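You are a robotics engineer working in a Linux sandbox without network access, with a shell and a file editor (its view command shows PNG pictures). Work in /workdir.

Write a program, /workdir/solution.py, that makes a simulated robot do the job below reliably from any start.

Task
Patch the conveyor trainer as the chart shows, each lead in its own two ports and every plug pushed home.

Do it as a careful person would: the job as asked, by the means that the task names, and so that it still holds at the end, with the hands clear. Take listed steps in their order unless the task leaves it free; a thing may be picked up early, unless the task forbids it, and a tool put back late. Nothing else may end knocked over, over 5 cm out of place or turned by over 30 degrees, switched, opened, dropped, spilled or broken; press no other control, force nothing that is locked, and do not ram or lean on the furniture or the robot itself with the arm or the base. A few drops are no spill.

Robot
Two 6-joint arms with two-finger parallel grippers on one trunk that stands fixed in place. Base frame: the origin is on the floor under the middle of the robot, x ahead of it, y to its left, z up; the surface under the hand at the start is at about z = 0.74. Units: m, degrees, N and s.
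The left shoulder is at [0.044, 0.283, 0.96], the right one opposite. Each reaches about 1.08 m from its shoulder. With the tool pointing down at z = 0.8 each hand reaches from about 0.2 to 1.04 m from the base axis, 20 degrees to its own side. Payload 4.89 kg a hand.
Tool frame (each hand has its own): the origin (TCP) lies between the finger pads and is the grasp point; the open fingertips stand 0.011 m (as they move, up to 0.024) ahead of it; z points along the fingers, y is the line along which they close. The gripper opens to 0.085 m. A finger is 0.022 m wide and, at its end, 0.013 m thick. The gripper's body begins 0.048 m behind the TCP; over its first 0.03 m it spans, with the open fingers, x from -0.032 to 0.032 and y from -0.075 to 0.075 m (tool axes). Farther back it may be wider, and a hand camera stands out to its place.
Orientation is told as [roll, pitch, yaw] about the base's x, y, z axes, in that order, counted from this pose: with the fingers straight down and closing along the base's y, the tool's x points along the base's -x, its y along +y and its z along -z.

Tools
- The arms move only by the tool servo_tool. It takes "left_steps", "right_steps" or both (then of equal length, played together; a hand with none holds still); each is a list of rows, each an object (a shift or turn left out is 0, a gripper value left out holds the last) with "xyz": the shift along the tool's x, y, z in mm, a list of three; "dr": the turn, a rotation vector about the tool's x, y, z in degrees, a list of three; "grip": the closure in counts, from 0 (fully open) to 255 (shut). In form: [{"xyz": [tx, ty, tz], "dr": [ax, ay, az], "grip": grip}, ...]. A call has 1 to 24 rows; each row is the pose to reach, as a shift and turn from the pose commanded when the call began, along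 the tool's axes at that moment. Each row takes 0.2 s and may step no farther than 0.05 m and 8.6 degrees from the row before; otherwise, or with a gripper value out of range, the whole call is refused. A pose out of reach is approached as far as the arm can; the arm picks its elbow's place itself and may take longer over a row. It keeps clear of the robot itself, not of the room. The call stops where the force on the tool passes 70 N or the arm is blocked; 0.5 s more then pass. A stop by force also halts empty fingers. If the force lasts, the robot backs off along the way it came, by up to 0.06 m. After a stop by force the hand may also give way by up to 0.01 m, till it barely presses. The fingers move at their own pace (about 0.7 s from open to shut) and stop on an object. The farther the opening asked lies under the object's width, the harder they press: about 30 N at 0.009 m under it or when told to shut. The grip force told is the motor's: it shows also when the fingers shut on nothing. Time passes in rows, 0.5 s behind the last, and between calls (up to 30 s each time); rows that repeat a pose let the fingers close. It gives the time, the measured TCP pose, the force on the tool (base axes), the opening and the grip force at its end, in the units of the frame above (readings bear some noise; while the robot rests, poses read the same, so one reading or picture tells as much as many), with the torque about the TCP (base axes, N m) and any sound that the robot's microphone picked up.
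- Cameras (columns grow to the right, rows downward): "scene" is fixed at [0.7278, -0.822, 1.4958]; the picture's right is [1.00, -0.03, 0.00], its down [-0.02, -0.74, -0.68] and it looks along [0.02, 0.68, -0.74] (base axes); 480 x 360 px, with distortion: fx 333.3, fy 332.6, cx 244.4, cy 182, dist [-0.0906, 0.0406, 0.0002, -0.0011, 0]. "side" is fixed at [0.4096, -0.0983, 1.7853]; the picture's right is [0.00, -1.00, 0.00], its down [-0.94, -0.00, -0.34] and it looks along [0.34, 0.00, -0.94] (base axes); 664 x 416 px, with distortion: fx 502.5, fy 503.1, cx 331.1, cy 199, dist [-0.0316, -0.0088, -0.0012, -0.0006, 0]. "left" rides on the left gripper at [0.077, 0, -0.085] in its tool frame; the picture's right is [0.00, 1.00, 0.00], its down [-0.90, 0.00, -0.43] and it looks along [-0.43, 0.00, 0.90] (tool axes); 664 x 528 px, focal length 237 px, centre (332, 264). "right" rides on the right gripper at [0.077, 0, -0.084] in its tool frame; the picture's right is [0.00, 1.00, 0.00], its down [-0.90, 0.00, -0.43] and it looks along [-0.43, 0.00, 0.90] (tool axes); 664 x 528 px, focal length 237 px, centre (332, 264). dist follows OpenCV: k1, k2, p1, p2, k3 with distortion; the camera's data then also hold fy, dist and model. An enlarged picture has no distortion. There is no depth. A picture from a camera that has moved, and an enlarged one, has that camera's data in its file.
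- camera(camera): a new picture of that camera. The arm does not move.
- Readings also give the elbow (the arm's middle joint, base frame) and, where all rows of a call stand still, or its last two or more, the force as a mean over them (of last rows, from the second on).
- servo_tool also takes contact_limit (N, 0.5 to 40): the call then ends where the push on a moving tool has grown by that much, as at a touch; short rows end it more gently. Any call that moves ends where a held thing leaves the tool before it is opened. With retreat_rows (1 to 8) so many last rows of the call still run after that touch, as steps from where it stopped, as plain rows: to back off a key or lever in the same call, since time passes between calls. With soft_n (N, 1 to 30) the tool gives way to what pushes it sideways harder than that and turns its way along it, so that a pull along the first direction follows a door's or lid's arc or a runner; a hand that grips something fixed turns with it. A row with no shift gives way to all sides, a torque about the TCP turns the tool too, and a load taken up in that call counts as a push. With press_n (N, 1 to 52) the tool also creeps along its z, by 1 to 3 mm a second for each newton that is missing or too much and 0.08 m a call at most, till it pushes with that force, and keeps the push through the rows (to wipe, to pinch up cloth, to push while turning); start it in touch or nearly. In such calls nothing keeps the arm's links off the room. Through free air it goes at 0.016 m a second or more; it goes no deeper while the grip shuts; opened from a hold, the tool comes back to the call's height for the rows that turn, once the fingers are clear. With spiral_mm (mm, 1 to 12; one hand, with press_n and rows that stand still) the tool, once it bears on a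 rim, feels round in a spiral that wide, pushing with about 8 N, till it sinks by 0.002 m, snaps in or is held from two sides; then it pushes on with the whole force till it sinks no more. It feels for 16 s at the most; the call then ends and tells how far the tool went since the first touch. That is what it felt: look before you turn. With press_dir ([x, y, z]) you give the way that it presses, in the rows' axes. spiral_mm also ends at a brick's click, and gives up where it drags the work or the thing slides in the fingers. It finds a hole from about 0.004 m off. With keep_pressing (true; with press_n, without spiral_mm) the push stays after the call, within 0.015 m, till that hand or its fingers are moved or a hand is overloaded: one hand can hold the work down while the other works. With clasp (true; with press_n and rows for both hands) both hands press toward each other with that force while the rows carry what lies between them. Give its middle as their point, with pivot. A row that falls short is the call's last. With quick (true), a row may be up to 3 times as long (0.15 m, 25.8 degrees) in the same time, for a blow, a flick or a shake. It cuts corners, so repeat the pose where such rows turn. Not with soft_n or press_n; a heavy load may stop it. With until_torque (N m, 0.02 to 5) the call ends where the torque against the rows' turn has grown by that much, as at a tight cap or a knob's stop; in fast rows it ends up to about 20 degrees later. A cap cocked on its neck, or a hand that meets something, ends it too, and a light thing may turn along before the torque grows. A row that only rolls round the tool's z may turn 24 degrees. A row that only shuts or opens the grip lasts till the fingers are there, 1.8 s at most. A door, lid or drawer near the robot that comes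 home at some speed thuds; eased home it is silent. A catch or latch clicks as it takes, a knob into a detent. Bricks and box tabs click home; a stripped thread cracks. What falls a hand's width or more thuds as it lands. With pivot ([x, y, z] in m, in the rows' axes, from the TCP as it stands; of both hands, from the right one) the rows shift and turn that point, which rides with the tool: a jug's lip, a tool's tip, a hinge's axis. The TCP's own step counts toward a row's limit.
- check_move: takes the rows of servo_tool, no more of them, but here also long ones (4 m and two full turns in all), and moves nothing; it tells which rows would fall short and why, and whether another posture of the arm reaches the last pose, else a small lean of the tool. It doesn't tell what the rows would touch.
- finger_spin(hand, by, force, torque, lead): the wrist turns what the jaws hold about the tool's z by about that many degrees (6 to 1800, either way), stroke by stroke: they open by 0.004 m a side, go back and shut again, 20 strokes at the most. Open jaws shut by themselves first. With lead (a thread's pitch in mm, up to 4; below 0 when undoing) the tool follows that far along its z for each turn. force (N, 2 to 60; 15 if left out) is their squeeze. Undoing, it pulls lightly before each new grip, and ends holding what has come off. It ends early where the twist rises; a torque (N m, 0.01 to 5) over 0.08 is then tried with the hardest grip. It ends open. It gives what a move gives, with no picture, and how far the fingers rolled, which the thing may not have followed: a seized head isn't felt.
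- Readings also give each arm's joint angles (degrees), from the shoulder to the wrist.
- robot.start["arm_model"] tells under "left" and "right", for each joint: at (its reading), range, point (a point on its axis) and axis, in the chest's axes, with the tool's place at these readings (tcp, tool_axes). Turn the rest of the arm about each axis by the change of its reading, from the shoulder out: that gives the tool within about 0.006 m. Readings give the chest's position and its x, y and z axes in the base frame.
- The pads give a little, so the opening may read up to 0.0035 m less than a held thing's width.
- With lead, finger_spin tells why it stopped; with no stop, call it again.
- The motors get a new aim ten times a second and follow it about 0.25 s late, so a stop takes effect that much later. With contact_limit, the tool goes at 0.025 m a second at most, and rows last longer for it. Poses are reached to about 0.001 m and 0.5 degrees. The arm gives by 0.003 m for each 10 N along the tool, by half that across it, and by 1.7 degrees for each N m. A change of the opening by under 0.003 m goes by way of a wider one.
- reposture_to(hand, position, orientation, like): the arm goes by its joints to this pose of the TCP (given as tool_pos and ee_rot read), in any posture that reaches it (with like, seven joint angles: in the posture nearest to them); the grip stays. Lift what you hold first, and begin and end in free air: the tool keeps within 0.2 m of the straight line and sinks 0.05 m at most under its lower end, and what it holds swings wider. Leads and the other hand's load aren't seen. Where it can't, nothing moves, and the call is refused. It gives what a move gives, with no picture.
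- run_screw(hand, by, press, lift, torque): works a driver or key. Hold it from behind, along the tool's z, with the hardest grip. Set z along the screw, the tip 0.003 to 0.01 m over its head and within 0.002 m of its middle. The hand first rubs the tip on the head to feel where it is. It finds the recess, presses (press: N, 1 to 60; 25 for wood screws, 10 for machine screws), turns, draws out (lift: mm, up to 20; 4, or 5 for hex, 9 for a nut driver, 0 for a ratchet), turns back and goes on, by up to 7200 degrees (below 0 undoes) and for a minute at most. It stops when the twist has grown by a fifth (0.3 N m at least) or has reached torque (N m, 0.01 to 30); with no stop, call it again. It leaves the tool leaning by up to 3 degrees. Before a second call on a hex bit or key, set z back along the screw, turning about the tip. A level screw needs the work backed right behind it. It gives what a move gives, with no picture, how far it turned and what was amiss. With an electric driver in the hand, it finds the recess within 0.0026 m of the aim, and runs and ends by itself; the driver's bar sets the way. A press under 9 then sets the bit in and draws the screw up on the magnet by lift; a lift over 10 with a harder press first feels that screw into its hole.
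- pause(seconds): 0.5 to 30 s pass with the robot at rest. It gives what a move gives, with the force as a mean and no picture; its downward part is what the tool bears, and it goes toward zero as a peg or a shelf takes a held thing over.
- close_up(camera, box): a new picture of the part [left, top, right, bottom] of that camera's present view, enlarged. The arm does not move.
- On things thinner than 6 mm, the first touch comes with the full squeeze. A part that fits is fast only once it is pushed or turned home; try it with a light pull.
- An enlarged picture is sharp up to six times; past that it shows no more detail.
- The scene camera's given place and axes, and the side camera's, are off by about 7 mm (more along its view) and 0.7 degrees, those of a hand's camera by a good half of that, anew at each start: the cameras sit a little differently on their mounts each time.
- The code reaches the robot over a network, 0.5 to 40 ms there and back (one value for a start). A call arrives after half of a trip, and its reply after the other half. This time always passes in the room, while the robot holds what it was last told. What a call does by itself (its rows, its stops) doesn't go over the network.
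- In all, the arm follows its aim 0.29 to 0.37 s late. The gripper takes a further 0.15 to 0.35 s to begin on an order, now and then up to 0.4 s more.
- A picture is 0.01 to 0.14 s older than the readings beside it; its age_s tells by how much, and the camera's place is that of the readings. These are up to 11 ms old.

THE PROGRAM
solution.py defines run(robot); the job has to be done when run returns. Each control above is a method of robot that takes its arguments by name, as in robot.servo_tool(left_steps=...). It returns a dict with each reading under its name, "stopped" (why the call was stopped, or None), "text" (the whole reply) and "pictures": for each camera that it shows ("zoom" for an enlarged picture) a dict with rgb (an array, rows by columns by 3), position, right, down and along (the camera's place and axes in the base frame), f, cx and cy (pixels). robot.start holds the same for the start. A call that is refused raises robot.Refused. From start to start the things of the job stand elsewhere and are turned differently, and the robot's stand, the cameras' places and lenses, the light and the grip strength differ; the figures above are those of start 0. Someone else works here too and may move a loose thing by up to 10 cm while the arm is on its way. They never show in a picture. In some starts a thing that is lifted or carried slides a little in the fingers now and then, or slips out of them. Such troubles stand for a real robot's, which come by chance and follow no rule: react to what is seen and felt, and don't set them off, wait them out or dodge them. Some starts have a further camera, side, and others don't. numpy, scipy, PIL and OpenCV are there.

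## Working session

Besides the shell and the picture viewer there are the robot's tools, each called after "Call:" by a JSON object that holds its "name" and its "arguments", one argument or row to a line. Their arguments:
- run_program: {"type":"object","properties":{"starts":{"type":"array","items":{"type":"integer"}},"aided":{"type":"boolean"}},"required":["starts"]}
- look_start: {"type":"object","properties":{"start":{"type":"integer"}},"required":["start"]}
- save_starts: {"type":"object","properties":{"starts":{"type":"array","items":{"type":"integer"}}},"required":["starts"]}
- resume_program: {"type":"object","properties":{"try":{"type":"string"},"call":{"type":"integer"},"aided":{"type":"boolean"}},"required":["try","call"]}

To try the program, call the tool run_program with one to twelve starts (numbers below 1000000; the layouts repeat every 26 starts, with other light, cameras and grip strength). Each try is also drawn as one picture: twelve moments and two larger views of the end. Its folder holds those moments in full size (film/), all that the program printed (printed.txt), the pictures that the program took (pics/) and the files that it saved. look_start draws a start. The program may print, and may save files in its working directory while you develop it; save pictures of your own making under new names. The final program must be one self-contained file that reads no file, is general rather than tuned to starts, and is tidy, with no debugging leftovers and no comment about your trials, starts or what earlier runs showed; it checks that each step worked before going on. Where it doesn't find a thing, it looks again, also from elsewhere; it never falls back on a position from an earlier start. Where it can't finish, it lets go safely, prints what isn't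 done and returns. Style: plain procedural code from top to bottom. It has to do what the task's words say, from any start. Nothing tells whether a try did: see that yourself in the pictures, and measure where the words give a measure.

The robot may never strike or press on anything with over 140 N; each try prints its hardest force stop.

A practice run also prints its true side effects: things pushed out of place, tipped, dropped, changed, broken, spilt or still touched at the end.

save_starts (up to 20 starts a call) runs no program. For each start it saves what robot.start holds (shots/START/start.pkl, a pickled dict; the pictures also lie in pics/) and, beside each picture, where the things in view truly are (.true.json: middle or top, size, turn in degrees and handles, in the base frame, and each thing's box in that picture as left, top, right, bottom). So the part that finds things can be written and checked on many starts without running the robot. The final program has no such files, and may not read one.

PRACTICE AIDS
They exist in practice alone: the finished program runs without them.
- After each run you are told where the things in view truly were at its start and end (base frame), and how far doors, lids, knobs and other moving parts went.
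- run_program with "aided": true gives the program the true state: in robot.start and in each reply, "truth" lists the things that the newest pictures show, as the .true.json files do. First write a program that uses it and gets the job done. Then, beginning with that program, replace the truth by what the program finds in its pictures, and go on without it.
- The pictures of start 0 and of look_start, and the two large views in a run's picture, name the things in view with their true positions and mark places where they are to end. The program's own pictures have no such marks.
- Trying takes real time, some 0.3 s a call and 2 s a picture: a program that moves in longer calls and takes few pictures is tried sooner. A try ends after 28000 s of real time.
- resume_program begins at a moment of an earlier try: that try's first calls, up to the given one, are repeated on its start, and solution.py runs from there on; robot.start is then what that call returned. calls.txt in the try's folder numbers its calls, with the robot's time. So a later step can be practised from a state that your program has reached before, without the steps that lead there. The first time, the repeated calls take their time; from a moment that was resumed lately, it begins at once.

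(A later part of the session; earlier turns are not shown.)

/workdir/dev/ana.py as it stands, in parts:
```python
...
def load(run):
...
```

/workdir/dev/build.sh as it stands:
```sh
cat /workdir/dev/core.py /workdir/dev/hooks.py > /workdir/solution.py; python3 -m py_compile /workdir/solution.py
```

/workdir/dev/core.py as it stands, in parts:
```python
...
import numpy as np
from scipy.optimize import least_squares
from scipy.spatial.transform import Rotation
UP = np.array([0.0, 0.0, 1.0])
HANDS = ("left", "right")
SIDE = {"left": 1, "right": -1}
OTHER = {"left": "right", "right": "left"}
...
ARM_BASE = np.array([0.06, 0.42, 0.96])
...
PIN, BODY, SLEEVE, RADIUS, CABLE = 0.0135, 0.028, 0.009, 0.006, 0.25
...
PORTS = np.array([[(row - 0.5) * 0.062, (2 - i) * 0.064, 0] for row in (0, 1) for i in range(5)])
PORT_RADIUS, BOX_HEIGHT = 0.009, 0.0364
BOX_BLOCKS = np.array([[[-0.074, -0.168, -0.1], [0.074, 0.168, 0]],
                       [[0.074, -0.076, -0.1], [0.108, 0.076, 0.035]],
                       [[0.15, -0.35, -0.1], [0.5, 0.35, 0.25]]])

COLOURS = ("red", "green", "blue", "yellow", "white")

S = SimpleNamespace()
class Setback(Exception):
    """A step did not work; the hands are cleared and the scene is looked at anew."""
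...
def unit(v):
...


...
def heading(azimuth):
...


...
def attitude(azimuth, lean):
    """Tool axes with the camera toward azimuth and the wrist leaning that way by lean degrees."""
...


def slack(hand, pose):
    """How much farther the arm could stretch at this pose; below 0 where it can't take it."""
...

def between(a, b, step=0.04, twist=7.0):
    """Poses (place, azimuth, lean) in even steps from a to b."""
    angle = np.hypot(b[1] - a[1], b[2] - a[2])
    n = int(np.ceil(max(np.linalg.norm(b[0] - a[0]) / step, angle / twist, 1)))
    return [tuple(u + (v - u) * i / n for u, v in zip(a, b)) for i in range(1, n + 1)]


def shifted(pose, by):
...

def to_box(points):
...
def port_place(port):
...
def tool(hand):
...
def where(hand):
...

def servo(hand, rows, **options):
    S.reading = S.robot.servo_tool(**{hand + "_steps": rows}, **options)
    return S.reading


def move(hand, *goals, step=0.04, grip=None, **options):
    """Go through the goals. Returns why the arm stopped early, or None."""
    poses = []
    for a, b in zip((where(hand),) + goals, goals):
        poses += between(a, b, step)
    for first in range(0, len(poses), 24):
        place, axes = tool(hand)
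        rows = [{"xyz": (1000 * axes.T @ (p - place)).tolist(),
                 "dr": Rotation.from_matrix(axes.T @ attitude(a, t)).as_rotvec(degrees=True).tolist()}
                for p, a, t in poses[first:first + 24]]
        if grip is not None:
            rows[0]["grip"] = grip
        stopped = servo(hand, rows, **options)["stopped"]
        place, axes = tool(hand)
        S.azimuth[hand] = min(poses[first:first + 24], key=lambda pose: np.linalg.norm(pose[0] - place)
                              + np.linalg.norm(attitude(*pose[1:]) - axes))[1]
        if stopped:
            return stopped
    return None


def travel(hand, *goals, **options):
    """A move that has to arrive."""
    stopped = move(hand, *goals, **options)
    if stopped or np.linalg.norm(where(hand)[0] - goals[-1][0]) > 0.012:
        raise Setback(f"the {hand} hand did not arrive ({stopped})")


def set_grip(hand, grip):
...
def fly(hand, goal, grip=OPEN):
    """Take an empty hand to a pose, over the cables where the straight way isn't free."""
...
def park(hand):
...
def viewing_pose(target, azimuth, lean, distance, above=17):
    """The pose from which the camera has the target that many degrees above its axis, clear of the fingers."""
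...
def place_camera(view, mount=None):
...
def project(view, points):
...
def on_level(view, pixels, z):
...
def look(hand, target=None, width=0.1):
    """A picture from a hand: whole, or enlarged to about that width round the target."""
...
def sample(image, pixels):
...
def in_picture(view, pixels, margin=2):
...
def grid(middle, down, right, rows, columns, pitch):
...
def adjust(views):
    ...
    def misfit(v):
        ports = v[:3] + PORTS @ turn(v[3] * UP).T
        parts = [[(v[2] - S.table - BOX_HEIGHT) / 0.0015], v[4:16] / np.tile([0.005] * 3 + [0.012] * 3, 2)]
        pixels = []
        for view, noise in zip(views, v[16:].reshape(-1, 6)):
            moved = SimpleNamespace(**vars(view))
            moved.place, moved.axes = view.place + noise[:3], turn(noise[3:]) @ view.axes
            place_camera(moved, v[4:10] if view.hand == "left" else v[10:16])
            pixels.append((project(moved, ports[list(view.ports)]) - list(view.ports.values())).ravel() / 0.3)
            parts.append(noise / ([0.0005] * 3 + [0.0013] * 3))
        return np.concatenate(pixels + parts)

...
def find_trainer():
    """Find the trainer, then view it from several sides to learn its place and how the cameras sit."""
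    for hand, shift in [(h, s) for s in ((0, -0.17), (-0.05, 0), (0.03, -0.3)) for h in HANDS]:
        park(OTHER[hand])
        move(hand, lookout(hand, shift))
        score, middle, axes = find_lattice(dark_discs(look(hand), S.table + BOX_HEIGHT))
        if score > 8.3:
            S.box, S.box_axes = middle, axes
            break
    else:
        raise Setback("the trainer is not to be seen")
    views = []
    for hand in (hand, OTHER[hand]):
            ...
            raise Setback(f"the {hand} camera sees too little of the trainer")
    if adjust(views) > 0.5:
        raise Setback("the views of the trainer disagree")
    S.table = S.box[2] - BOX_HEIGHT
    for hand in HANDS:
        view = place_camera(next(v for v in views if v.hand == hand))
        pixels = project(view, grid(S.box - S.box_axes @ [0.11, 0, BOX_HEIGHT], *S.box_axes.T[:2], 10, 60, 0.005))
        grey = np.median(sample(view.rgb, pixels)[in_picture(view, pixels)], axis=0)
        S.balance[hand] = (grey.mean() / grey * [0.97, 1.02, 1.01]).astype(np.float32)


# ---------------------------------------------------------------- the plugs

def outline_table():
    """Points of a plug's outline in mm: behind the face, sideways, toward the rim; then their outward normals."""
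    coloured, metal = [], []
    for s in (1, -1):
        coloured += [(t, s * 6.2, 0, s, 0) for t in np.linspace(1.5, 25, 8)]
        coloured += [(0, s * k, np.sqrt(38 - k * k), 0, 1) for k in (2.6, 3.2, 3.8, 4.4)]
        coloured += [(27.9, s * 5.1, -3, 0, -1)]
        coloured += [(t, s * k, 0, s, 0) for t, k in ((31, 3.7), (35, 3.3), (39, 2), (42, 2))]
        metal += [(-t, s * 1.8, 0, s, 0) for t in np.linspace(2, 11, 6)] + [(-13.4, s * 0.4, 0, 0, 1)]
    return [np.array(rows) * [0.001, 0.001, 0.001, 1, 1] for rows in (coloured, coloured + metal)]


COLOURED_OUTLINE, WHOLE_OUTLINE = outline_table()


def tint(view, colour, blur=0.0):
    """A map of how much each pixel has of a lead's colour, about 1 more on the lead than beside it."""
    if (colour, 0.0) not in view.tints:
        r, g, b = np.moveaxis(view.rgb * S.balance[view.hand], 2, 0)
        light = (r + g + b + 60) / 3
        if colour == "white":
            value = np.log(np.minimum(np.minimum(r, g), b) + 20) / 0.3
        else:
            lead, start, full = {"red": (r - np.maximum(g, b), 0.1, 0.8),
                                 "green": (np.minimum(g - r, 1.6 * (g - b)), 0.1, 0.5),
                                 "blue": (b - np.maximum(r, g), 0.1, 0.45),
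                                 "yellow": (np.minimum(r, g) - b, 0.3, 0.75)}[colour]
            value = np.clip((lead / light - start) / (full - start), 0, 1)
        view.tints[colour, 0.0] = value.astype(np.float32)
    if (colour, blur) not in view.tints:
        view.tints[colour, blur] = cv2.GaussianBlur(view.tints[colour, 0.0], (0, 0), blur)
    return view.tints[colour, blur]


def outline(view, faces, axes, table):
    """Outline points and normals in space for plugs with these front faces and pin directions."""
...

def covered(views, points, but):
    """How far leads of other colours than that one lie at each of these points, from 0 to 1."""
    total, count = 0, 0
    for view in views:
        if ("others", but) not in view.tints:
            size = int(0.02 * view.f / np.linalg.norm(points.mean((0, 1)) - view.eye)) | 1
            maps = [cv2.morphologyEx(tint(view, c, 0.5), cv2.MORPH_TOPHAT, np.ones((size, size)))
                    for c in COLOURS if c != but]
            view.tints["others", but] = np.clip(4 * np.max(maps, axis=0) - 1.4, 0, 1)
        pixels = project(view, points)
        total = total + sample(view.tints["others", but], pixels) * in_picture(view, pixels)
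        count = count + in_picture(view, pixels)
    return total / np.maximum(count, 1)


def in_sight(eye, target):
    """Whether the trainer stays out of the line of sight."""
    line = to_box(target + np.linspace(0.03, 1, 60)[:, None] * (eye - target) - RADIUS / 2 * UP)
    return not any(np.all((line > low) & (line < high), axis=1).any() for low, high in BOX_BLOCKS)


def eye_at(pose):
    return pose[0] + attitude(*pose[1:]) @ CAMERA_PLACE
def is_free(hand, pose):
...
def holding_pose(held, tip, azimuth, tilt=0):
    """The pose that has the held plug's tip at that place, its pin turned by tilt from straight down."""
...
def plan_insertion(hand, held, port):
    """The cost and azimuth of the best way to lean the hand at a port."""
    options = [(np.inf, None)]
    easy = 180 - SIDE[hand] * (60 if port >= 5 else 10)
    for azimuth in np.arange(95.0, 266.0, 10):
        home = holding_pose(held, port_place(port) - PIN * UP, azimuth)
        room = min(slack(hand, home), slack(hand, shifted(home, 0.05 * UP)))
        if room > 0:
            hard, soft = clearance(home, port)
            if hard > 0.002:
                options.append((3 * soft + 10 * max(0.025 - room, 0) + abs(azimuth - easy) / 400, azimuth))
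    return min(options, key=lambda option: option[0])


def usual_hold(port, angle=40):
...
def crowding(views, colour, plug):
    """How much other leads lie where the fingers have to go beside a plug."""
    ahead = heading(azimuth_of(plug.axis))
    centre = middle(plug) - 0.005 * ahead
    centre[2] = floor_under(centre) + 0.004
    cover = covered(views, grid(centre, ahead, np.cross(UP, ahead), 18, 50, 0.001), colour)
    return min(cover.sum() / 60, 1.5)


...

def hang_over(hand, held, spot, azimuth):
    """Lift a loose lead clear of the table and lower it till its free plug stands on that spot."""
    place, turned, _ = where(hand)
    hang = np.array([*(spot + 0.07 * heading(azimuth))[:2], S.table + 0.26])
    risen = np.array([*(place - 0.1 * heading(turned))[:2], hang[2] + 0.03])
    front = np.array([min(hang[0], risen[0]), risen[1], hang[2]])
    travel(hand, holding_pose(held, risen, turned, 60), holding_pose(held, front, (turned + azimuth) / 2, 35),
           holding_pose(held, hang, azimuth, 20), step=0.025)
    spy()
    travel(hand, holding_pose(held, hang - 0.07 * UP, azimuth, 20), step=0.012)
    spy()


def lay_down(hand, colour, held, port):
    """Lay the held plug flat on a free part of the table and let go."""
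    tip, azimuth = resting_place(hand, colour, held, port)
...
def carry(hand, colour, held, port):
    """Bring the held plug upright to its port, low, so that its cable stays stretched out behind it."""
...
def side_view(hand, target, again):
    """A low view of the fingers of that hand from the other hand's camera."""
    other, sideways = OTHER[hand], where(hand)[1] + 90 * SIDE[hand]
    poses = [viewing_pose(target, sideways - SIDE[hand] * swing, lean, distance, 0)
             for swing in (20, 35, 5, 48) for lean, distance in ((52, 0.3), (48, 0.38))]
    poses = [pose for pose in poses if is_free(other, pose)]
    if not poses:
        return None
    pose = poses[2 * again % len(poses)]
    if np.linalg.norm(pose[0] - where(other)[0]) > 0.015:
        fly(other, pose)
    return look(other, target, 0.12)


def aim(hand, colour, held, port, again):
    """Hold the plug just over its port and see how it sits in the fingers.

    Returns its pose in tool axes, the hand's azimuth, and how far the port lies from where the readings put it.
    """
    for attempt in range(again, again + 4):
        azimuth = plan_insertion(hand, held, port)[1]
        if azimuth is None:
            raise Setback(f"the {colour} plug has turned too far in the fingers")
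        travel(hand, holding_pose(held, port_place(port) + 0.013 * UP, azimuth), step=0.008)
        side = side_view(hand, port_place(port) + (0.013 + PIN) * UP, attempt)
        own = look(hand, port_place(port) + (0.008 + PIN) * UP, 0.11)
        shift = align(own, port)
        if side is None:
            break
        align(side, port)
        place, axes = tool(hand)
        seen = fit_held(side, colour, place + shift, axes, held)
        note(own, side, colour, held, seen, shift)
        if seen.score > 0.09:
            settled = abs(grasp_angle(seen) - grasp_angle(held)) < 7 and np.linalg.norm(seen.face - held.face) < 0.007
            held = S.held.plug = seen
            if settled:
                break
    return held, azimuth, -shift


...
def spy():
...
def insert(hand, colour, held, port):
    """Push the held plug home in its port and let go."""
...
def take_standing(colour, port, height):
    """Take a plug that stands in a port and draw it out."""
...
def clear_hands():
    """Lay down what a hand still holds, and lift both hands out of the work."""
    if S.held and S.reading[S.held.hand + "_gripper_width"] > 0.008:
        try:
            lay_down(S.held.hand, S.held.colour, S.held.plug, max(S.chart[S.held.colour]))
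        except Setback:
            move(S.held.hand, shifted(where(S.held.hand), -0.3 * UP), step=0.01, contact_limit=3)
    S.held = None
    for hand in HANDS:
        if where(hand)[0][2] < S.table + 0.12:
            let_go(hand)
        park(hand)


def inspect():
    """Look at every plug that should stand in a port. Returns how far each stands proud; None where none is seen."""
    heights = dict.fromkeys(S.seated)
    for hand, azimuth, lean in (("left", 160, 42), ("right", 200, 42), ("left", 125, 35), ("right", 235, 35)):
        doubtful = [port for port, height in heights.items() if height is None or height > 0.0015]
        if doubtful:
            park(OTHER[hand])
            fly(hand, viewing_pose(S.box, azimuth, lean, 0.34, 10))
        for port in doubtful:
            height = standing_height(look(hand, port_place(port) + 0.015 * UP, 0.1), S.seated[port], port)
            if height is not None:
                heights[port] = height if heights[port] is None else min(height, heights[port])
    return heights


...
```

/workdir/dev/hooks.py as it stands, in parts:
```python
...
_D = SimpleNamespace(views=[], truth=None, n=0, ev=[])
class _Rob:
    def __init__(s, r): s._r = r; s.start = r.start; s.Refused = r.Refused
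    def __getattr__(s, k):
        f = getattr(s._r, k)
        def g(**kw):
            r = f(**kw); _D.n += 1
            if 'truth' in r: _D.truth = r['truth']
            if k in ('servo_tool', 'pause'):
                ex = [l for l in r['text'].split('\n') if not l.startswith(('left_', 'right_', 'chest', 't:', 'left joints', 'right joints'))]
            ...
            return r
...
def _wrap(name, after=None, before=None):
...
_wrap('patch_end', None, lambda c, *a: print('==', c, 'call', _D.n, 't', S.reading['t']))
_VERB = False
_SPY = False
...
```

View /workdir/tmp/m.png

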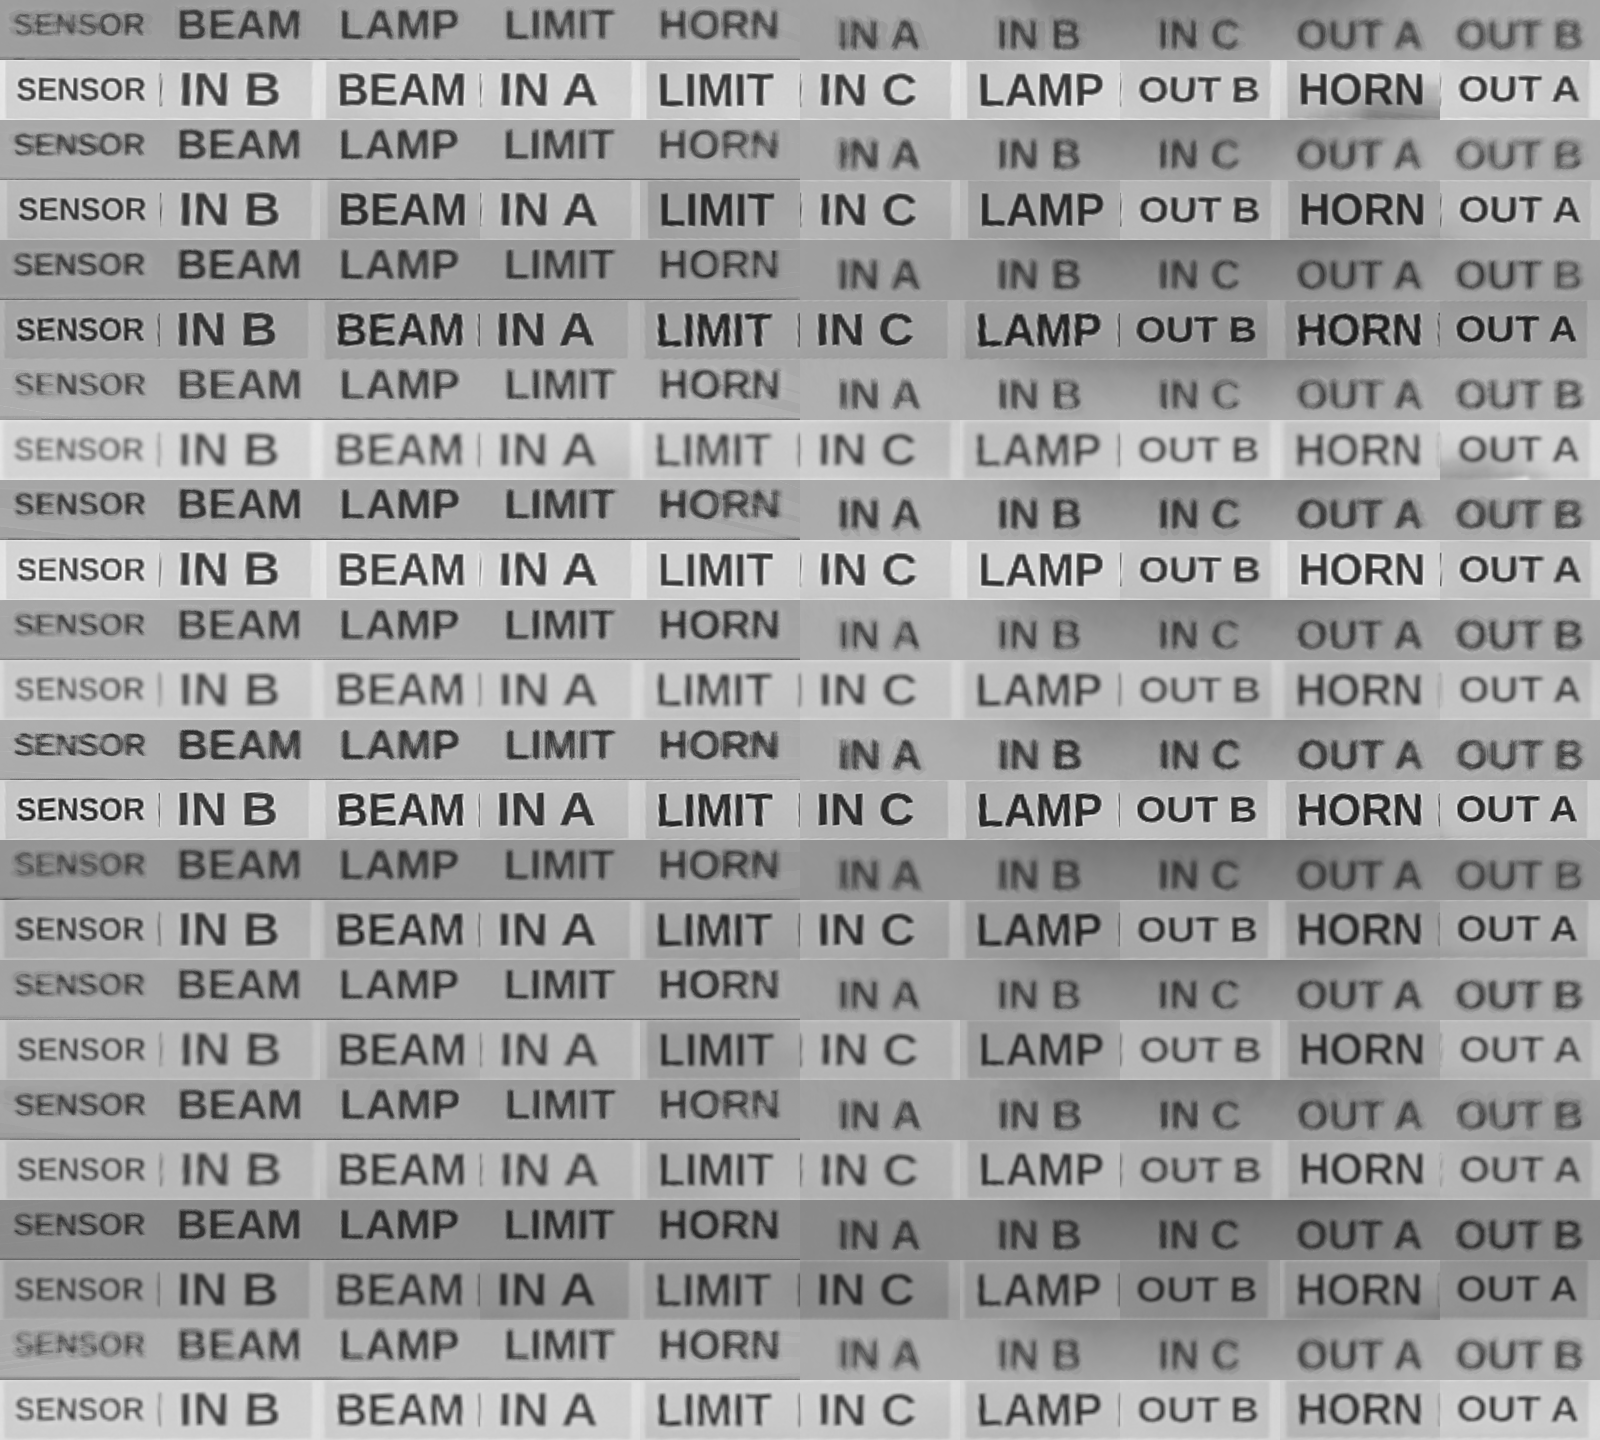

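```bash
cd /workdir && cp dev/core.py dev/core_v3.py && cat > tmp/ed.py <<'E'
import re
s=open('dev/core.py').read()
def rep(a,b):
    global s
    assert s.count(a)==1,(s.count(a),a)
    s=s.replace(a,b)
def repfn(name,new):
    global s
    m=re.search(r'^def '+name+r'\(.*?(?=^\n\n\S|\Z)',s,re.S|re.M)
    assert m,name
    s=s[:m.start()]+new.strip('\n')+'\n'+s[m.end():]
E
cat > tmp/e1.py <<'E'
exec(open('tmp/ed.py').read())
rep("from scipy.optimize import least_squares","from scipy.optimize import least_squares, linear_sum_assignment")
rep("""                       [[0.15, -0.35, -0.1], [0.5, 0.35, 0.25]]])
""","""                       [[0.15, -0.35, -0.1], [0.5, 0.35, 0.25]]])
PLUG_BLOCK = np.array([[-0.012, -0.012, 0], [0.012, 0.012, 0.04]])
""")
rep('''def between(a, b''','''def within_reach(hand, pose):
    """The pose, drawn toward the arm's base as far as it takes to reach it."""
    for _ in range(3):
        lack = -slack(hand, pose)
        if 0 < lack < 0.5:
            pose = shifted(pose, lack * unit((ARM_BASE * [1, SIDE[hand], 1] - pose[0]) * [1, 1, 0]))
    return pose


def between(a, b''')
repfn('servo','''
def servo(hand, rows, **options):
    try:
        S.reading = S.robot.servo_tool(**{hand + "_steps": rows}, **options)
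    except S.robot.Refused as why:
        raise Setback(f"a move was refused: {why}")
    return S.reading


def twist_to(axes, pose):
    return Rotation.from_matrix(axes.T @ attitude(*pose[1:])).as_rotvec(degrees=True)


def level_hand(hand):
    """Take out any roll that a halted move has left."""
    roll = twist_to(tool(hand)[1], where(hand))
    n = int(np.linalg.norm(roll) / 7) + 1
    if np.linalg.norm(roll) > 1.4:
        servo(hand, [{"dr": (roll * i / n).tolist()} for i in range(1, n + 1)])
''')
repfn('move','''
def move(hand, *goals, step=0.04, grip=None, **options):
    """Go through the goals. Returns why the arm stopped early, or None."""
    level_hand(hand)
    poses = [where(hand)]
    for a, b in zip((poses[0],) + goals, goals):
        for pose in between(a, b, step):
            poses += between(poses[-1], within_reach(hand, pose), 0.045, 8)
    for first in range(1, len(poses), 24):
        part, (place, axes) = poses[first:first + 24], tool(hand)
        rows = [{"xyz": (1000 * axes.T @ (p[0] - place)).tolist(), "dr": twist_to(axes, p).tolist()} for p in part]
        if grip is not None:
            rows[0]["grip"] = grip
        stopped = servo(hand, rows, **options)["stopped"]
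        place, axes = tool(hand)
        misses = [max(np.linalg.norm(p[0] - place) / 0.008, np.linalg.norm(twist_to(axes, p)) / 1.5) for p in part]
        S.azimuth[hand] = part[np.argmin(misses)][1]
        if stopped or misses[-1] > 1:
            return stopped or "it fell short"
    return None
''')
repfn('travel','''
def travel(hand, *goals, **options):
    """A move that has to arrive."""
    stopped = move(hand, *goals, **options)
    if stopped:
        raise Setback(f"the {hand} hand did not arrive ({stopped})")
''')
rep("(v[2] - S.table - BOX_HEIGHT) / 0.0015","(v[2] - S.table - BOX_HEIGHT) / 0.001")
rep('''to learn its place and how the cameras sit."""''','''to learn its place and how the cameras sit.

    Returns those views.
    """''')
rep('''        S.balance[hand] = (grey.mean() / grey * [0.97, 1.02, 1.01]).astype(np.float32)
''','''        S.balance[hand] = (grey.mean() / grey * [0.97, 1.02, 1.01]).astype(np.float32)
    return [place_camera(view) for view in views]


# ---------------------------------------------------------------- the chart

def word(cell):
    """The dark writing in a cell, cut out and brought to one size, as a vector for comparing."""
    ink = 1 - (cell + 1) / (cv2.morphologyEx(cell, cv2.MORPH_CLOSE, np.ones((21, 21))) + 1)
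    dark = ink > max(0.5 * np.percentile(ink, 97), 0.1)
    _, marks, boxes, _ = cv2.connectedComponentsWithStats(dark.astype(np.uint8))
    inner = (boxes[:, :2].min(1) > 0) & np.all(boxes[:, :2] + boxes[:, 2:4] < cell.shape[::-1], axis=1)
    letters = np.nonzero(inner & (boxes[:, 3] > 0.2 * len(cell)))[0]
    if not len(letters):
        return np.zeros(24 * 96)
    x, y, w, h = cv2.boundingRect(np.isin(marks, letters).astype(np.uint8))
    shape = cv2.GaussianBlur(cv2.resize(ink[y:y + h, x:x + w], (96, 24), interpolation=cv2.INTER_AREA), (0, 0), 1.2)
    return unit((shape - shape.mean()).ravel() + 1e-9)


def port_labels(view):
    """The words beside the ports: behind those of the back row, before those of the front row."""
    back, left = S.box_axes.T[:2]
    cells = [grid(port_place(port) + back * (0.0215 if port >= 5 else -0.021), -back, -left, 60, 160, 0.0004)
             for port in range(len(PORTS))]
    return np.array([word(sample(view.rgb.mean(2), project(view, cell))) for cell in cells])


def bar_ends(view, colour):
    """The pixels of the two knobs of the chart's bar of a colour, the left one first; None where there is no bar."""
    _, marks, boxes, centres = cv2.connectedComponentsWithStats((tint(view, colour, 1.0) > 0.4).astype(np.uint8))
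    behind = to_box(on_level(view, centres, S.table))[:, 0] > BOX_BLOCKS[2, 0, 0]
    areas = boxes[:, 4] * behind * (boxes[:, 2] > 2 * boxes[:, 3]) * (np.arange(len(boxes)) > 0)
    if areas.max() < 100:
        return None
    pixels = np.argwhere(marks == areas.argmax())[:, ::-1].astype(float)
    way = np.linalg.eigh(np.cov(pixels.T))[1][:, 1]
    along = pixels @ way * -np.sign(way[0])
    along = (along - along.min()) / np.ptp(along)
    return np.array([pixels[along < 0.16].mean(0), pixels[along > 0.84].mean(0)])


def decipher(view, labels):
    """Match the words at the ends of each bar with the ports' labels; the view stands on its head.

    Returns the likeness of the worst match and each colour's two ports.
    """
    bars = {colour: bar_ends(view, colour) for colour in COLOURS if colour != "white"}
    readings = [(0, None)]
    for white in range(5) if all(ends is not None for ends in bars.values()) else ():
        rows = sorted(bars, key=lambda colour: -bars[colour][:, 1].mean())
        rows.insert(white, "white")
        flat = np.array([(u, rows.index(colour)) for colour in bars for u in (0.0, 1.0)])
        warp = cv2.findHomography(flat, np.vstack(list(bars.values())))[0]
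        if warp is not None:
            cells = [np.stack(np.meshgrid(np.linspace(*span, 160), row + np.linspace(-0.45, 0.45, 60)), -1)
                     for row in range(5) for span in ((-0.92, -0.11), (1.11, 1.82))]
            words = np.array([word(sample(view.rgb.mean(2), cv2.perspectiveTransform(c, warp))) for c in cells])
            likeness = np.max([words @ seen.T for seen in labels], axis=0)
            matched, ports = linear_sum_assignment(-likeness)
            readings.append((likeness[matched, ports].min(), dict(zip(rows, np.sort(ports.reshape(5, 2)).tolist()))))
    return max(readings, key=lambda reading: reading[0])


def read_chart(views):
    """Each lead's two ports, in the order of work: the ends of the back row last, as they stay open from the side."""
    labels = [port_labels(view) for view in views]
    for aside, distance in ((0, 0.45), (0.12, 0.42), (-0.12, 0.42), (0, 0.6)):
        for hand in (views[-1].hand, OTHER[views[-1].hand]):
            park(OTHER[hand])
            target = S.box + S.box_axes @ [0.25, aside, 0.09]
            fly(hand, viewing_pose(target, 180, 40, distance, 16))
            likeness, chart = decipher(look(hand, target, 1.7 * distance), labels)
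            if likeness > 0.75:
                return dict(sorted(chart.items(), key=lambda lead: (lead[1][1] in (5, 9), -lead[1][1])))
    raise Setback("the chart can't be read")
''')
repfn('covered','''
def covered(views, points, but):
    """How far leads of other colours than that one lie at each of these points, from 0 to 1."""
    total, count = 0, 0
    for view in views:
        pixels = project(view, points)
        maps = {colour: sample(tint(view, colour, 0.5), pixels) for colour in COLOURS}
        maps["white"] -= np.median(maps["white"])
        cover = np.clip(5 * np.max([maps[colour] for colour in COLOURS if colour != but], axis=0) - 1.5, 0, 1)
        total, count = total + cover * in_picture(view, pixels), count + in_picture(view, pixels)
    return total / np.maximum(count, 1)
''')
repfn('in_sight','''
def in_sight(eye, target):
    """Whether the trainer and the plugs in it stay out of the line of sight."""
    line = to_box(target + np.linspace(0.03, 1, 100)[:, None] * (eye - target) - RADIUS / 2 * UP)
    blocks = [*BOX_BLOCKS, *(PORTS[port] + PLUG_BLOCK for port in S.seated)]
    return not any(np.all((line > low) & (line < high), axis=1).any() for low, high in blocks)
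''')
rep("for azimuth in np.arange(95.0, 266.0, 10):","for azimuth in 180 - SIDE[hand] * np.arange(-15.0, 86.0, 10):")
rep('''    return min(cover.sum() / 60, 1.5)''','''    return min((cover[:, :18].sum() + cover[:, 32:].sum()) / 60, 1.5)''')
repfn('hang_over','''
def hang_over(hand, held, spot, azimuth):
    """Lift a loose lead clear of the table and lower it till its free plug stands on that spot."""
    (place, turned, _), pin = where(hand), tool(hand)[1] @ held.axis
    hang = np.array([*(spot + 0.07 * heading(azimuth))[:2], S.table + 0.26])
    risen = np.array([min(place[0] - 0.1 * pin[0], S.box[0]), place[1] - 0.1 * pin[1], hang[2] + 0.03])
    front = np.array([min(hang[0], risen[0]), risen[1], hang[2]])
    tilt = np.clip(np.degrees(np.arccos(-pin[2])), 20, 60)
    travel(hand, holding_pose(held, risen, turned, tilt),
           holding_pose(held, front, (turned + azimuth) / 2, min(tilt, 35)), holding_pose(held, hang, azimuth, 20),
           step=0.025)
    spy()
    travel(hand, holding_pose(held, hang - 0.07 * UP, azimuth, 20), step=0.012)
    spy()
''')
rep('''    poses = [pose for pose in poses if is_free(other, pose)]
    if not poses:
        return None
''','''    poses = [pose for pose in poses if is_free(other, pose)]
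    poses = [pose for pose in poses if in_sight(eye_at(pose), target - PIN * UP)] or poses
    if not poses:
        return None
''')
rep('''            move(S.held.hand, shifted(where(S.held.hand), -0.3 * UP), step=0.01, contact_limit=3)
''','''            if S.held:
                move(S.held.hand, shifted(where(S.held.hand), -0.3 * UP), step=0.01, contact_limit=3)
''')
repfn('run','''
def missing(colour):
    return [port for port in S.chart[colour] if port not in S.seated]


def reseat(port, height):
    """Draw a plug out of its port and plug it in anew; a loose other end is laid out afresh on the way."""
    colour = S.seated[port]
    hand, held = take_standing(colour, port, height)
    if len(missing(colour)) == 2:
        carry(hand, colour, held, port)
    insert(hand, colour, held, port)


def attempt(step, *arguments):
    """Try a step. Returns whether it worked; if not, the hands are cleared."""
    try:
        step(*arguments)
        return True
    except Setback as why:
        print(f"Setback: {why}.")
        clear_hands()
        return False


def patch_lead(colour):
    setbacks = 0
    for _ in range(9):
        if missing(colour) and not attempt(patch_end, colour, S.setbacks + setbacks):
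            setbacks += 1
            if setbacks % 3 == 0 and len(missing(colour)) == 1:
                attempt(reseat, next(port for port in S.chart[colour] if port in S.seated), 0.0)
    S.setbacks += setbacks


def study_scene():
    S.chart = read_chart(find_trainer())


def patch_all():
    """Patch every lead, look the work over and mend it. Returns the ports that aren't done."""
    for mend in (True, True, False):
        for colour in S.chart:
            patch_lead(colour)
        heights = inspect()
        proud = {port: height for port, height in heights.items() if height is not None and height > PROUD}
        S.seated = {port: colour for port, colour in S.seated.items() if heights[port] is not None}
        if len(S.seated) == len(PORTS) and not proud:
            break
        for port in proud if mend else ():
            attempt(reseat, port, proud[port])
    return [port for port in range(len(PORTS)) if port in proud or port not in S.seated]


def run(robot):
    S.robot, S.reading, S.random = robot, robot.start, np.random.default_rng(0)
    S.table, S.box, S.held, S.chart, S.seated, S.failures, S.setbacks = 0.74, None, None, {}, {}, [], 0
    S.azimuth = dict.fromkeys(HANDS, 180.0)
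    S.mount = {hand: np.zeros(6) for hand in HANDS}
    S.balance = {hand: np.ones(3, np.float32) for hand in HANDS}
    S.lens = {hand: dict(f=p["f"], centre=np.array([p["cx"], p["cy"]]), size=np.array(p["rgb"].shape[1::-1]))
              for hand, p in robot.start["pictures"].items() if hand in HANDS}
    if not any(attempt(study_scene) for _ in range(3)):
        print("Not done: nothing is patched.")
        return
    undone = patch_all()
    clear_hands()
    for colour, ports in S.chart.items():
        if set(ports) & set(undone):
            print(f"Not done: the {colour} lead is not home in both of its ports.")
    if not undone:
        print("All leads are patched as the chart shows.")
''')
rep("height is None or height > 0.0015]","height is None or height > PROUD]")
rep('''COLOURS = (''','''PROUD = 0.0018  # a plug that stands higher than this over its port isn't home
COLOURS = (''')
rep("    for attempt in range(again, again + 4):","    for turn_no in range(again, again + 4):")
rep("(0.013 + PIN) * UP, attempt)","(0.013 + PIN) * UP, turn_no)")
open('dev/core.py','w').write(s)
h=open('dev/hooks.py').read()
h=h.replace("class _Rob:","""_LOG = open('log.txt', 'w'); _print = print
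def print(*a, **k):
    _print(*a, file=_LOG, flush=True)
    if str(a[0]).startswith(('Setback', 'Not done', 'All leads', 'seated', '  LAY')): _print(*[str(x)[:110] for x in a], f'[{_D.n}]')
class _Rob:""")
h=h.replace("_VERB = False","_wrap('decipher', lambda r, *a: print('chart', round(float(r[0]), 2), r[1]))\n_wrap('reseat', None, lambda *a: print('  LAY: RESEAT', a))\n_VERB = False")
open('dev/hooks.py','w').write(h)
E
python3 tmp/e1.py && sh dev/build.sh && cat > tmp/c2.py <<'E'
import sys; sys.path.insert(0,'dev')
from ana import *
from core import *
for s in (26,27,29,31,32,34,35,39,44,47,49,51):
    views,ev=load(f'014_start{s}')
    vs=[view(views,i) for i in range(1,len(views)-2)]
    v=view(views,len(views)-1)
    L=[port_labels(place_camera(x)) for x in vs]
    print(s,decipher(v,L))
S.chart={"white": (4, 8), "green": (3, 7),  "yellow": (0, 6), "red": (2, 9), "blue": (1, 5)}
for bx in ((0.84,0),(0.84,-0.1),(0.84,0.1),(0.89,-0.1),(0.89,0.1)):
    S.box=np.array([*bx,0.7764]); S.box_axes=np.eye(3); S.seated={}; S.table=0.74
    print(bx)
    for c,ports in S.chart.items():
        for p in ports[::-1]:
            print('  ',c,p,[(h[0],a)+tuple(np.round(plan_insertion(h,usual_hold(p,a),p),2).tolist()) for h in HANDS for a in (40,50) if plan_insertion(h,usual_hold(p,a),p)[1]])
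            S.seated[p]=c
E
python3 tmp/c2.py
```

```text
26 (np.float32(0.9705044), {'yellow': [0, 6], 'blue': [1, 5], 'green': [3, 7], 'red': [2, 9], 'white': [4, 8]})
27 (np.float32(0.9310547), {'yellow': [0, 6], 'blue': [1, 5], 'green': [3, 7], 'red': [2, 9], 'white': [4, 8]})
29 (np.float32(0.97089463), {'yellow': [0, 6], 'blue': [1, 5], 'green': [3, 7], 'red': [2, 9], 'white': [4, 8]})
31 (np.float32(0.92144847), {'yellow': [0, 6], 'blue': [1, 5], 'green': [3, 7], 'red': [2, 9], 'white': [4, 8]})
32 (np.float32(0.95851195), {'yellow': [0, 6], 'blue': [1, 5], 'green': [3, 7], 'red': [2, 9], 'white': [4, 8]})
34 (np.float32(0.95209527), {'yellow': [0, 6], 'blue': [1, 5], 'green': [3, 7], 'red': [2, 9], 'white': [4, 8]})
35 (np.float32(0.9631256), {'yellow': [0, 6], 'blue': [1, 5], 'green': [3, 7], 'red': [2, 9], 'white': [4, 8]})
39 (np.float32(0.9571377), {'yellow': [0, 6], 'blue': [1, 5], 'green': [3, 7], 'red': [2, 9], 'white': [4, 8]})
44 (np.float32(0.9610574), {'yellow': [0, 6], 'blue': [1, 5], 'green': [3, 7], 'red': [2, 9], 'white': [4, 8]})
47 (np.float32(0.9645945), {'yellow': [0, 6], 'blue': [1, 5], 'green': [3, 7], 'red': [2, 9], 'white': [4, 8]})
49 (np.float32(0.9567546), {'yellow': [0, 6], 'blue': [1, 5], 'green': [3, 7], 'red': [2, 9], 'white': [4, 8]})
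51 (np.float32(0.9598868), {'yellow': [0, 6], 'blue': [1, 5], 'green': [3, 7], 'red': [2, 9], 'white': [4, 8]})
(0.84, 0)
   white 8 [('l', 40, 0.01, 125.0), ('l', 50, 0.01, 125.0), ('r', 40, 0.01, 235.0), ('r', 50, 0.01, 235.0)]
   white 4 [('l', 40, 0.01, 175.0), ('l', 50, 0.01, 175.0), ('r', 40, 0.01, 185.0), ('r', 50, 0.01, 185.0)]
   green 7 [('l', 40, 0.01, 125.0), ('l', 50, 0.01, 125.0), ('r', 40, 0.12, 195.0), ('r', 50, 0.11, 205.0)]
   green 3 [('l', 40, 0.01, 175.0), ('l', 50, 0.01, 175.0), ('r', 40, 0.01, 185.0), ('r', 50, 0.01, 185.0)]
   yellow 6 [('l', 40, 0.01, 125.0), ('l', 50, 0.01, 125.0), ('r', 40, 0.12, 195.0), ('r', 50, 0.11, 205.0)]
   yellow 0 [('l', 40, 0.01, 175.0), ('l', 50, 0.01, 175.0), ('r', 40, 0.01, 185.0), ('r', 50, 0.01, 185.0)]
   red 9 [('l', 40, 0.59, 195.0), ('r', 40, 0.04, 255.0), ('r', 50, 0.03, 245.0)]
   red 2 [('l', 40, 0.01, 175.0), ('l', 50, 0.01, 175.0), ('r', 40, 0.01, 185.0), ('r', 50, 0.01, 185.0)]
   blue 5 [('l', 40, 0.04, 105.0), ('l', 50, 0.03, 115.0), ('r', 40, 0.49, 185.0)]
   blue 1 [('l', 40, 0.01, 175.0), ('l', 50, 0.01, 175.0), ('r', 40, 0.01, 185.0), ('r', 50, 0.01, 185.0)]
(0.84, -0.1)
   white 8 [('l', 40, 0.01, 125.0), ('l', 50, 0.01, 125.0), ('r', 40, 0.01, 235.0), ('r', 50, 0.01, 235.0)]
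   white 4 [('l', 40, 0.01, 175.0), ('l', 50, 0.01, 175.0), ('r', 40, 0.01, 185.0), ('r', 50, 0.01, 185.0)]
   green 7 [('l', 40, 0.01, 125.0), ('l', 50, 0.01, 125.0), ('r', 40, 0.12, 195.0), ('r', 50, 0.11, 205.0)]
   green 3 [('l', 40, 0.01, 175.0), ('l', 50, 0.01, 175.0), ('r', 40, 0.01, 185.0), ('r', 50, 0.01, 185.0)]
   yellow 6 [('l', 40, 0.01, 125.0), ('l', 50, 0.01, 125.0), ('r', 40, 0.12, 195.0), ('r', 50, 0.11, 205.0)]
   yellow 0 [('l', 40, 0.01, 175.0), ('l', 50, 0.01, 175.0), ('r', 40, 0.01, 185.0), ('r', 50, 0.01, 185.0)]
   red 9 [('l', 40, 0.68, 155.0), ('r', 40, 0.04, 255.0), ('r', 50, 0.03, 245.0)]
   red 2 [('l', 40, 0.01, 175.0), ('l', 50, 0.01, 175.0), ('r', 40, 0.01, 185.0), ('r', 50, 0.01, 185.0)]
   blue 5 [('l', 40, 0.04, 105.0), ('l', 50, 0.03, 115.0), ('r', 40, 0.49, 185.0)]
   blue 1 [('l', 40, 0.01, 175.0), ('l', 50, 0.01, 175.0), ('r', 40, 0.01, 185.0), ('r', 50, 0.01, 185.0)]
(0.84, 0.1)
   white 8 [('l', 40, 0.01, 125.0), ('l', 50, 0.01, 125.0), ('r', 40, 0.01, 235.0), ('r', 50, 0.01, 235.0)]
   white 4 [('l', 40, 0.01, 175.0), ('l', 50, 0.01, 175.0), ('r', 40, 0.01, 185.0), ('r', 50, 0.01, 185.0)]
   green 7 [('l', 40, 0.01, 125.0), ('l', 50, 0.01, 125.0), ('r', 40, 0.12, 195.0), ('r', 50, 0.11, 205.0)]
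   green 3 [('l', 40, 0.01, 175.0), ('l', 50, 0.01, 175.0), ('r', 40, 0.01, 185.0), ('r', 50, 0.01, 185.0)]
   yellow 6 [('l', 40, 0.01, 125.0), ('l', 50, 0.01, 125.0), ('r', 40, 0.12, 195.0), ('r', 50, 0.11, 205.0)]
   yellow 0 [('l', 40, 0.01, 175.0), ('l', 50, 0.01, 175.0), ('r', 40, 0.01, 185.0), ('r', 50, 0.01, 185.0)]
   red 9 [('l', 40, 0.59, 195.0), ('r', 40, 0.04, 255.0), ('r', 50, 0.03, 245.0)]
   red 2 [('l', 40, 0.01, 175.0), ('l', 50, 0.01, 175.0), ('r', 40, 0.01, 185.0), ('r', 50, 0.01, 185.0)]
   blue 5 [('l', 40, 0.04, 105.0), ('l', 50, 0.03, 115.0), ('r', 40, 0.5, 215.0)]
   blue 1 [('l', 40, 0.01, 175.0), ('l', 50, 0.01, 175.0), ('r', 40, 0.01, 185.0), ('r', 50, 0.01, 185.0)]
(0.89, -0.1)
   white 8 [('l', 40, 0.04, 135.0), ('l', 50, 0.01, 125.0), ('r', 40, 0.01, 235.0), ('r', 50, 0.01, 235.0)]
   white 4 [('l', 40, 0.01, 165.0), ('l', 50, 0.01, 165.0), ('r', 40, 0.01, 185.0), ('r', 50, 0.01, 185.0)]
   green 7 [('l', 40, 0.01, 125.0), ('l', 50, 0.01, 125.0), ('r', 40, 0.12, 195.0), ('r', 50, 0.11, 205.0)]
   green 3 [('l', 40, 0.01, 175.0), ('l', 50, 0.01, 175.0), ('r', 40, 0.01, 185.0), ('r', 50, 0.01, 185.0)]
   yellow 6 [('l', 40, 0.01, 125.0), ('l', 50, 0.01, 125.0), ('r', 40, 0.12, 195.0), ('r', 50, 0.11, 205.0)]
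   yellow 0 [('l', 40, 0.01, 175.0), ('l', 50, 0.01, 175.0), ('r', 40, 0.01, 185.0), ('r', 50, 0.01, 185.0)]
   red 9 [('r', 40, 0.04, 255.0), ('r', 50, 0.03, 245.0)]
   red 2 [('l', 40, 0.01, 175.0), ('l', 50, 0.01, 175.0), ('r', 40, 0.01, 185.0), ('r', 50, 0.01, 185.0)]
   blue 5 [('l', 40, 0.04, 105.0), ('l', 50, 0.03, 115.0), ('r', 40, 0.49, 185.0)]
   blue 1 [('l', 40, 0.01, 175.0), ('l', 50, 0.01, 175.0), ('r', 40, 0.01, 185.0), ('r', 50, 0.01, 185.0)]
(0.89, 0.1)
   white 8 [('l', 40, 0.01, 125.0), ('l', 50, 0.01, 125.0), ('r', 40, 0.01, 235.0), ('r', 50, 0.01, 235.0)]
   white 4 [('l', 40, 0.01, 175.0), ('l', 50, 0.01, 175.0), ('r', 40, 0.01, 185.0), ('r', 50, 0.01, 185.0)]
   green 7 [('l', 40, 0.01, 125.0), ('l', 50, 0.01, 125.0), ('r', 40, 0.12, 195.0), ('r', 50, 0.11, 205.0)]
   green 3 [('l', 40, 0.01, 175.0), ('l', 50, 0.01, 175.0), ('r', 40, 0.01, 185.0), ('r', 50, 0.01, 185.0)]
   yellow 6 [('l', 40, 0.01, 125.0), ('l', 50, 0.01, 125.0), ('r', 40, 0.16, 205.0), ('r', 50, 0.11, 205.0)]
   yellow 0 [('l', 40, 0.01, 175.0), ('l', 50, 0.01, 175.0), ('r', 40, 0.01, 195.0), ('r', 50, 0.01, 195.0)]
   red 9 [('l', 40, 0.59, 195.0), ('r', 40, 0.04, 255.0), ('r', 50, 0.03, 245.0)]
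   red 2 [('l', 40, 0.01, 175.0), ('l', 50, 0.01, 175.0), ('r', 40, 0.01, 185.0), ('r', 50, 0.01, 185.0)]
   blue 5 [('l', 40, 0.04, 105.0), ('l', 50, 0.03, 115.0)]
   blue 1 [('l', 40, 0.01, 175.0), ('l', 50, 0.01, 175.0), ('r', 40, 0.01, 185.0), ('r', 50, 0.01, 185.0)]
```

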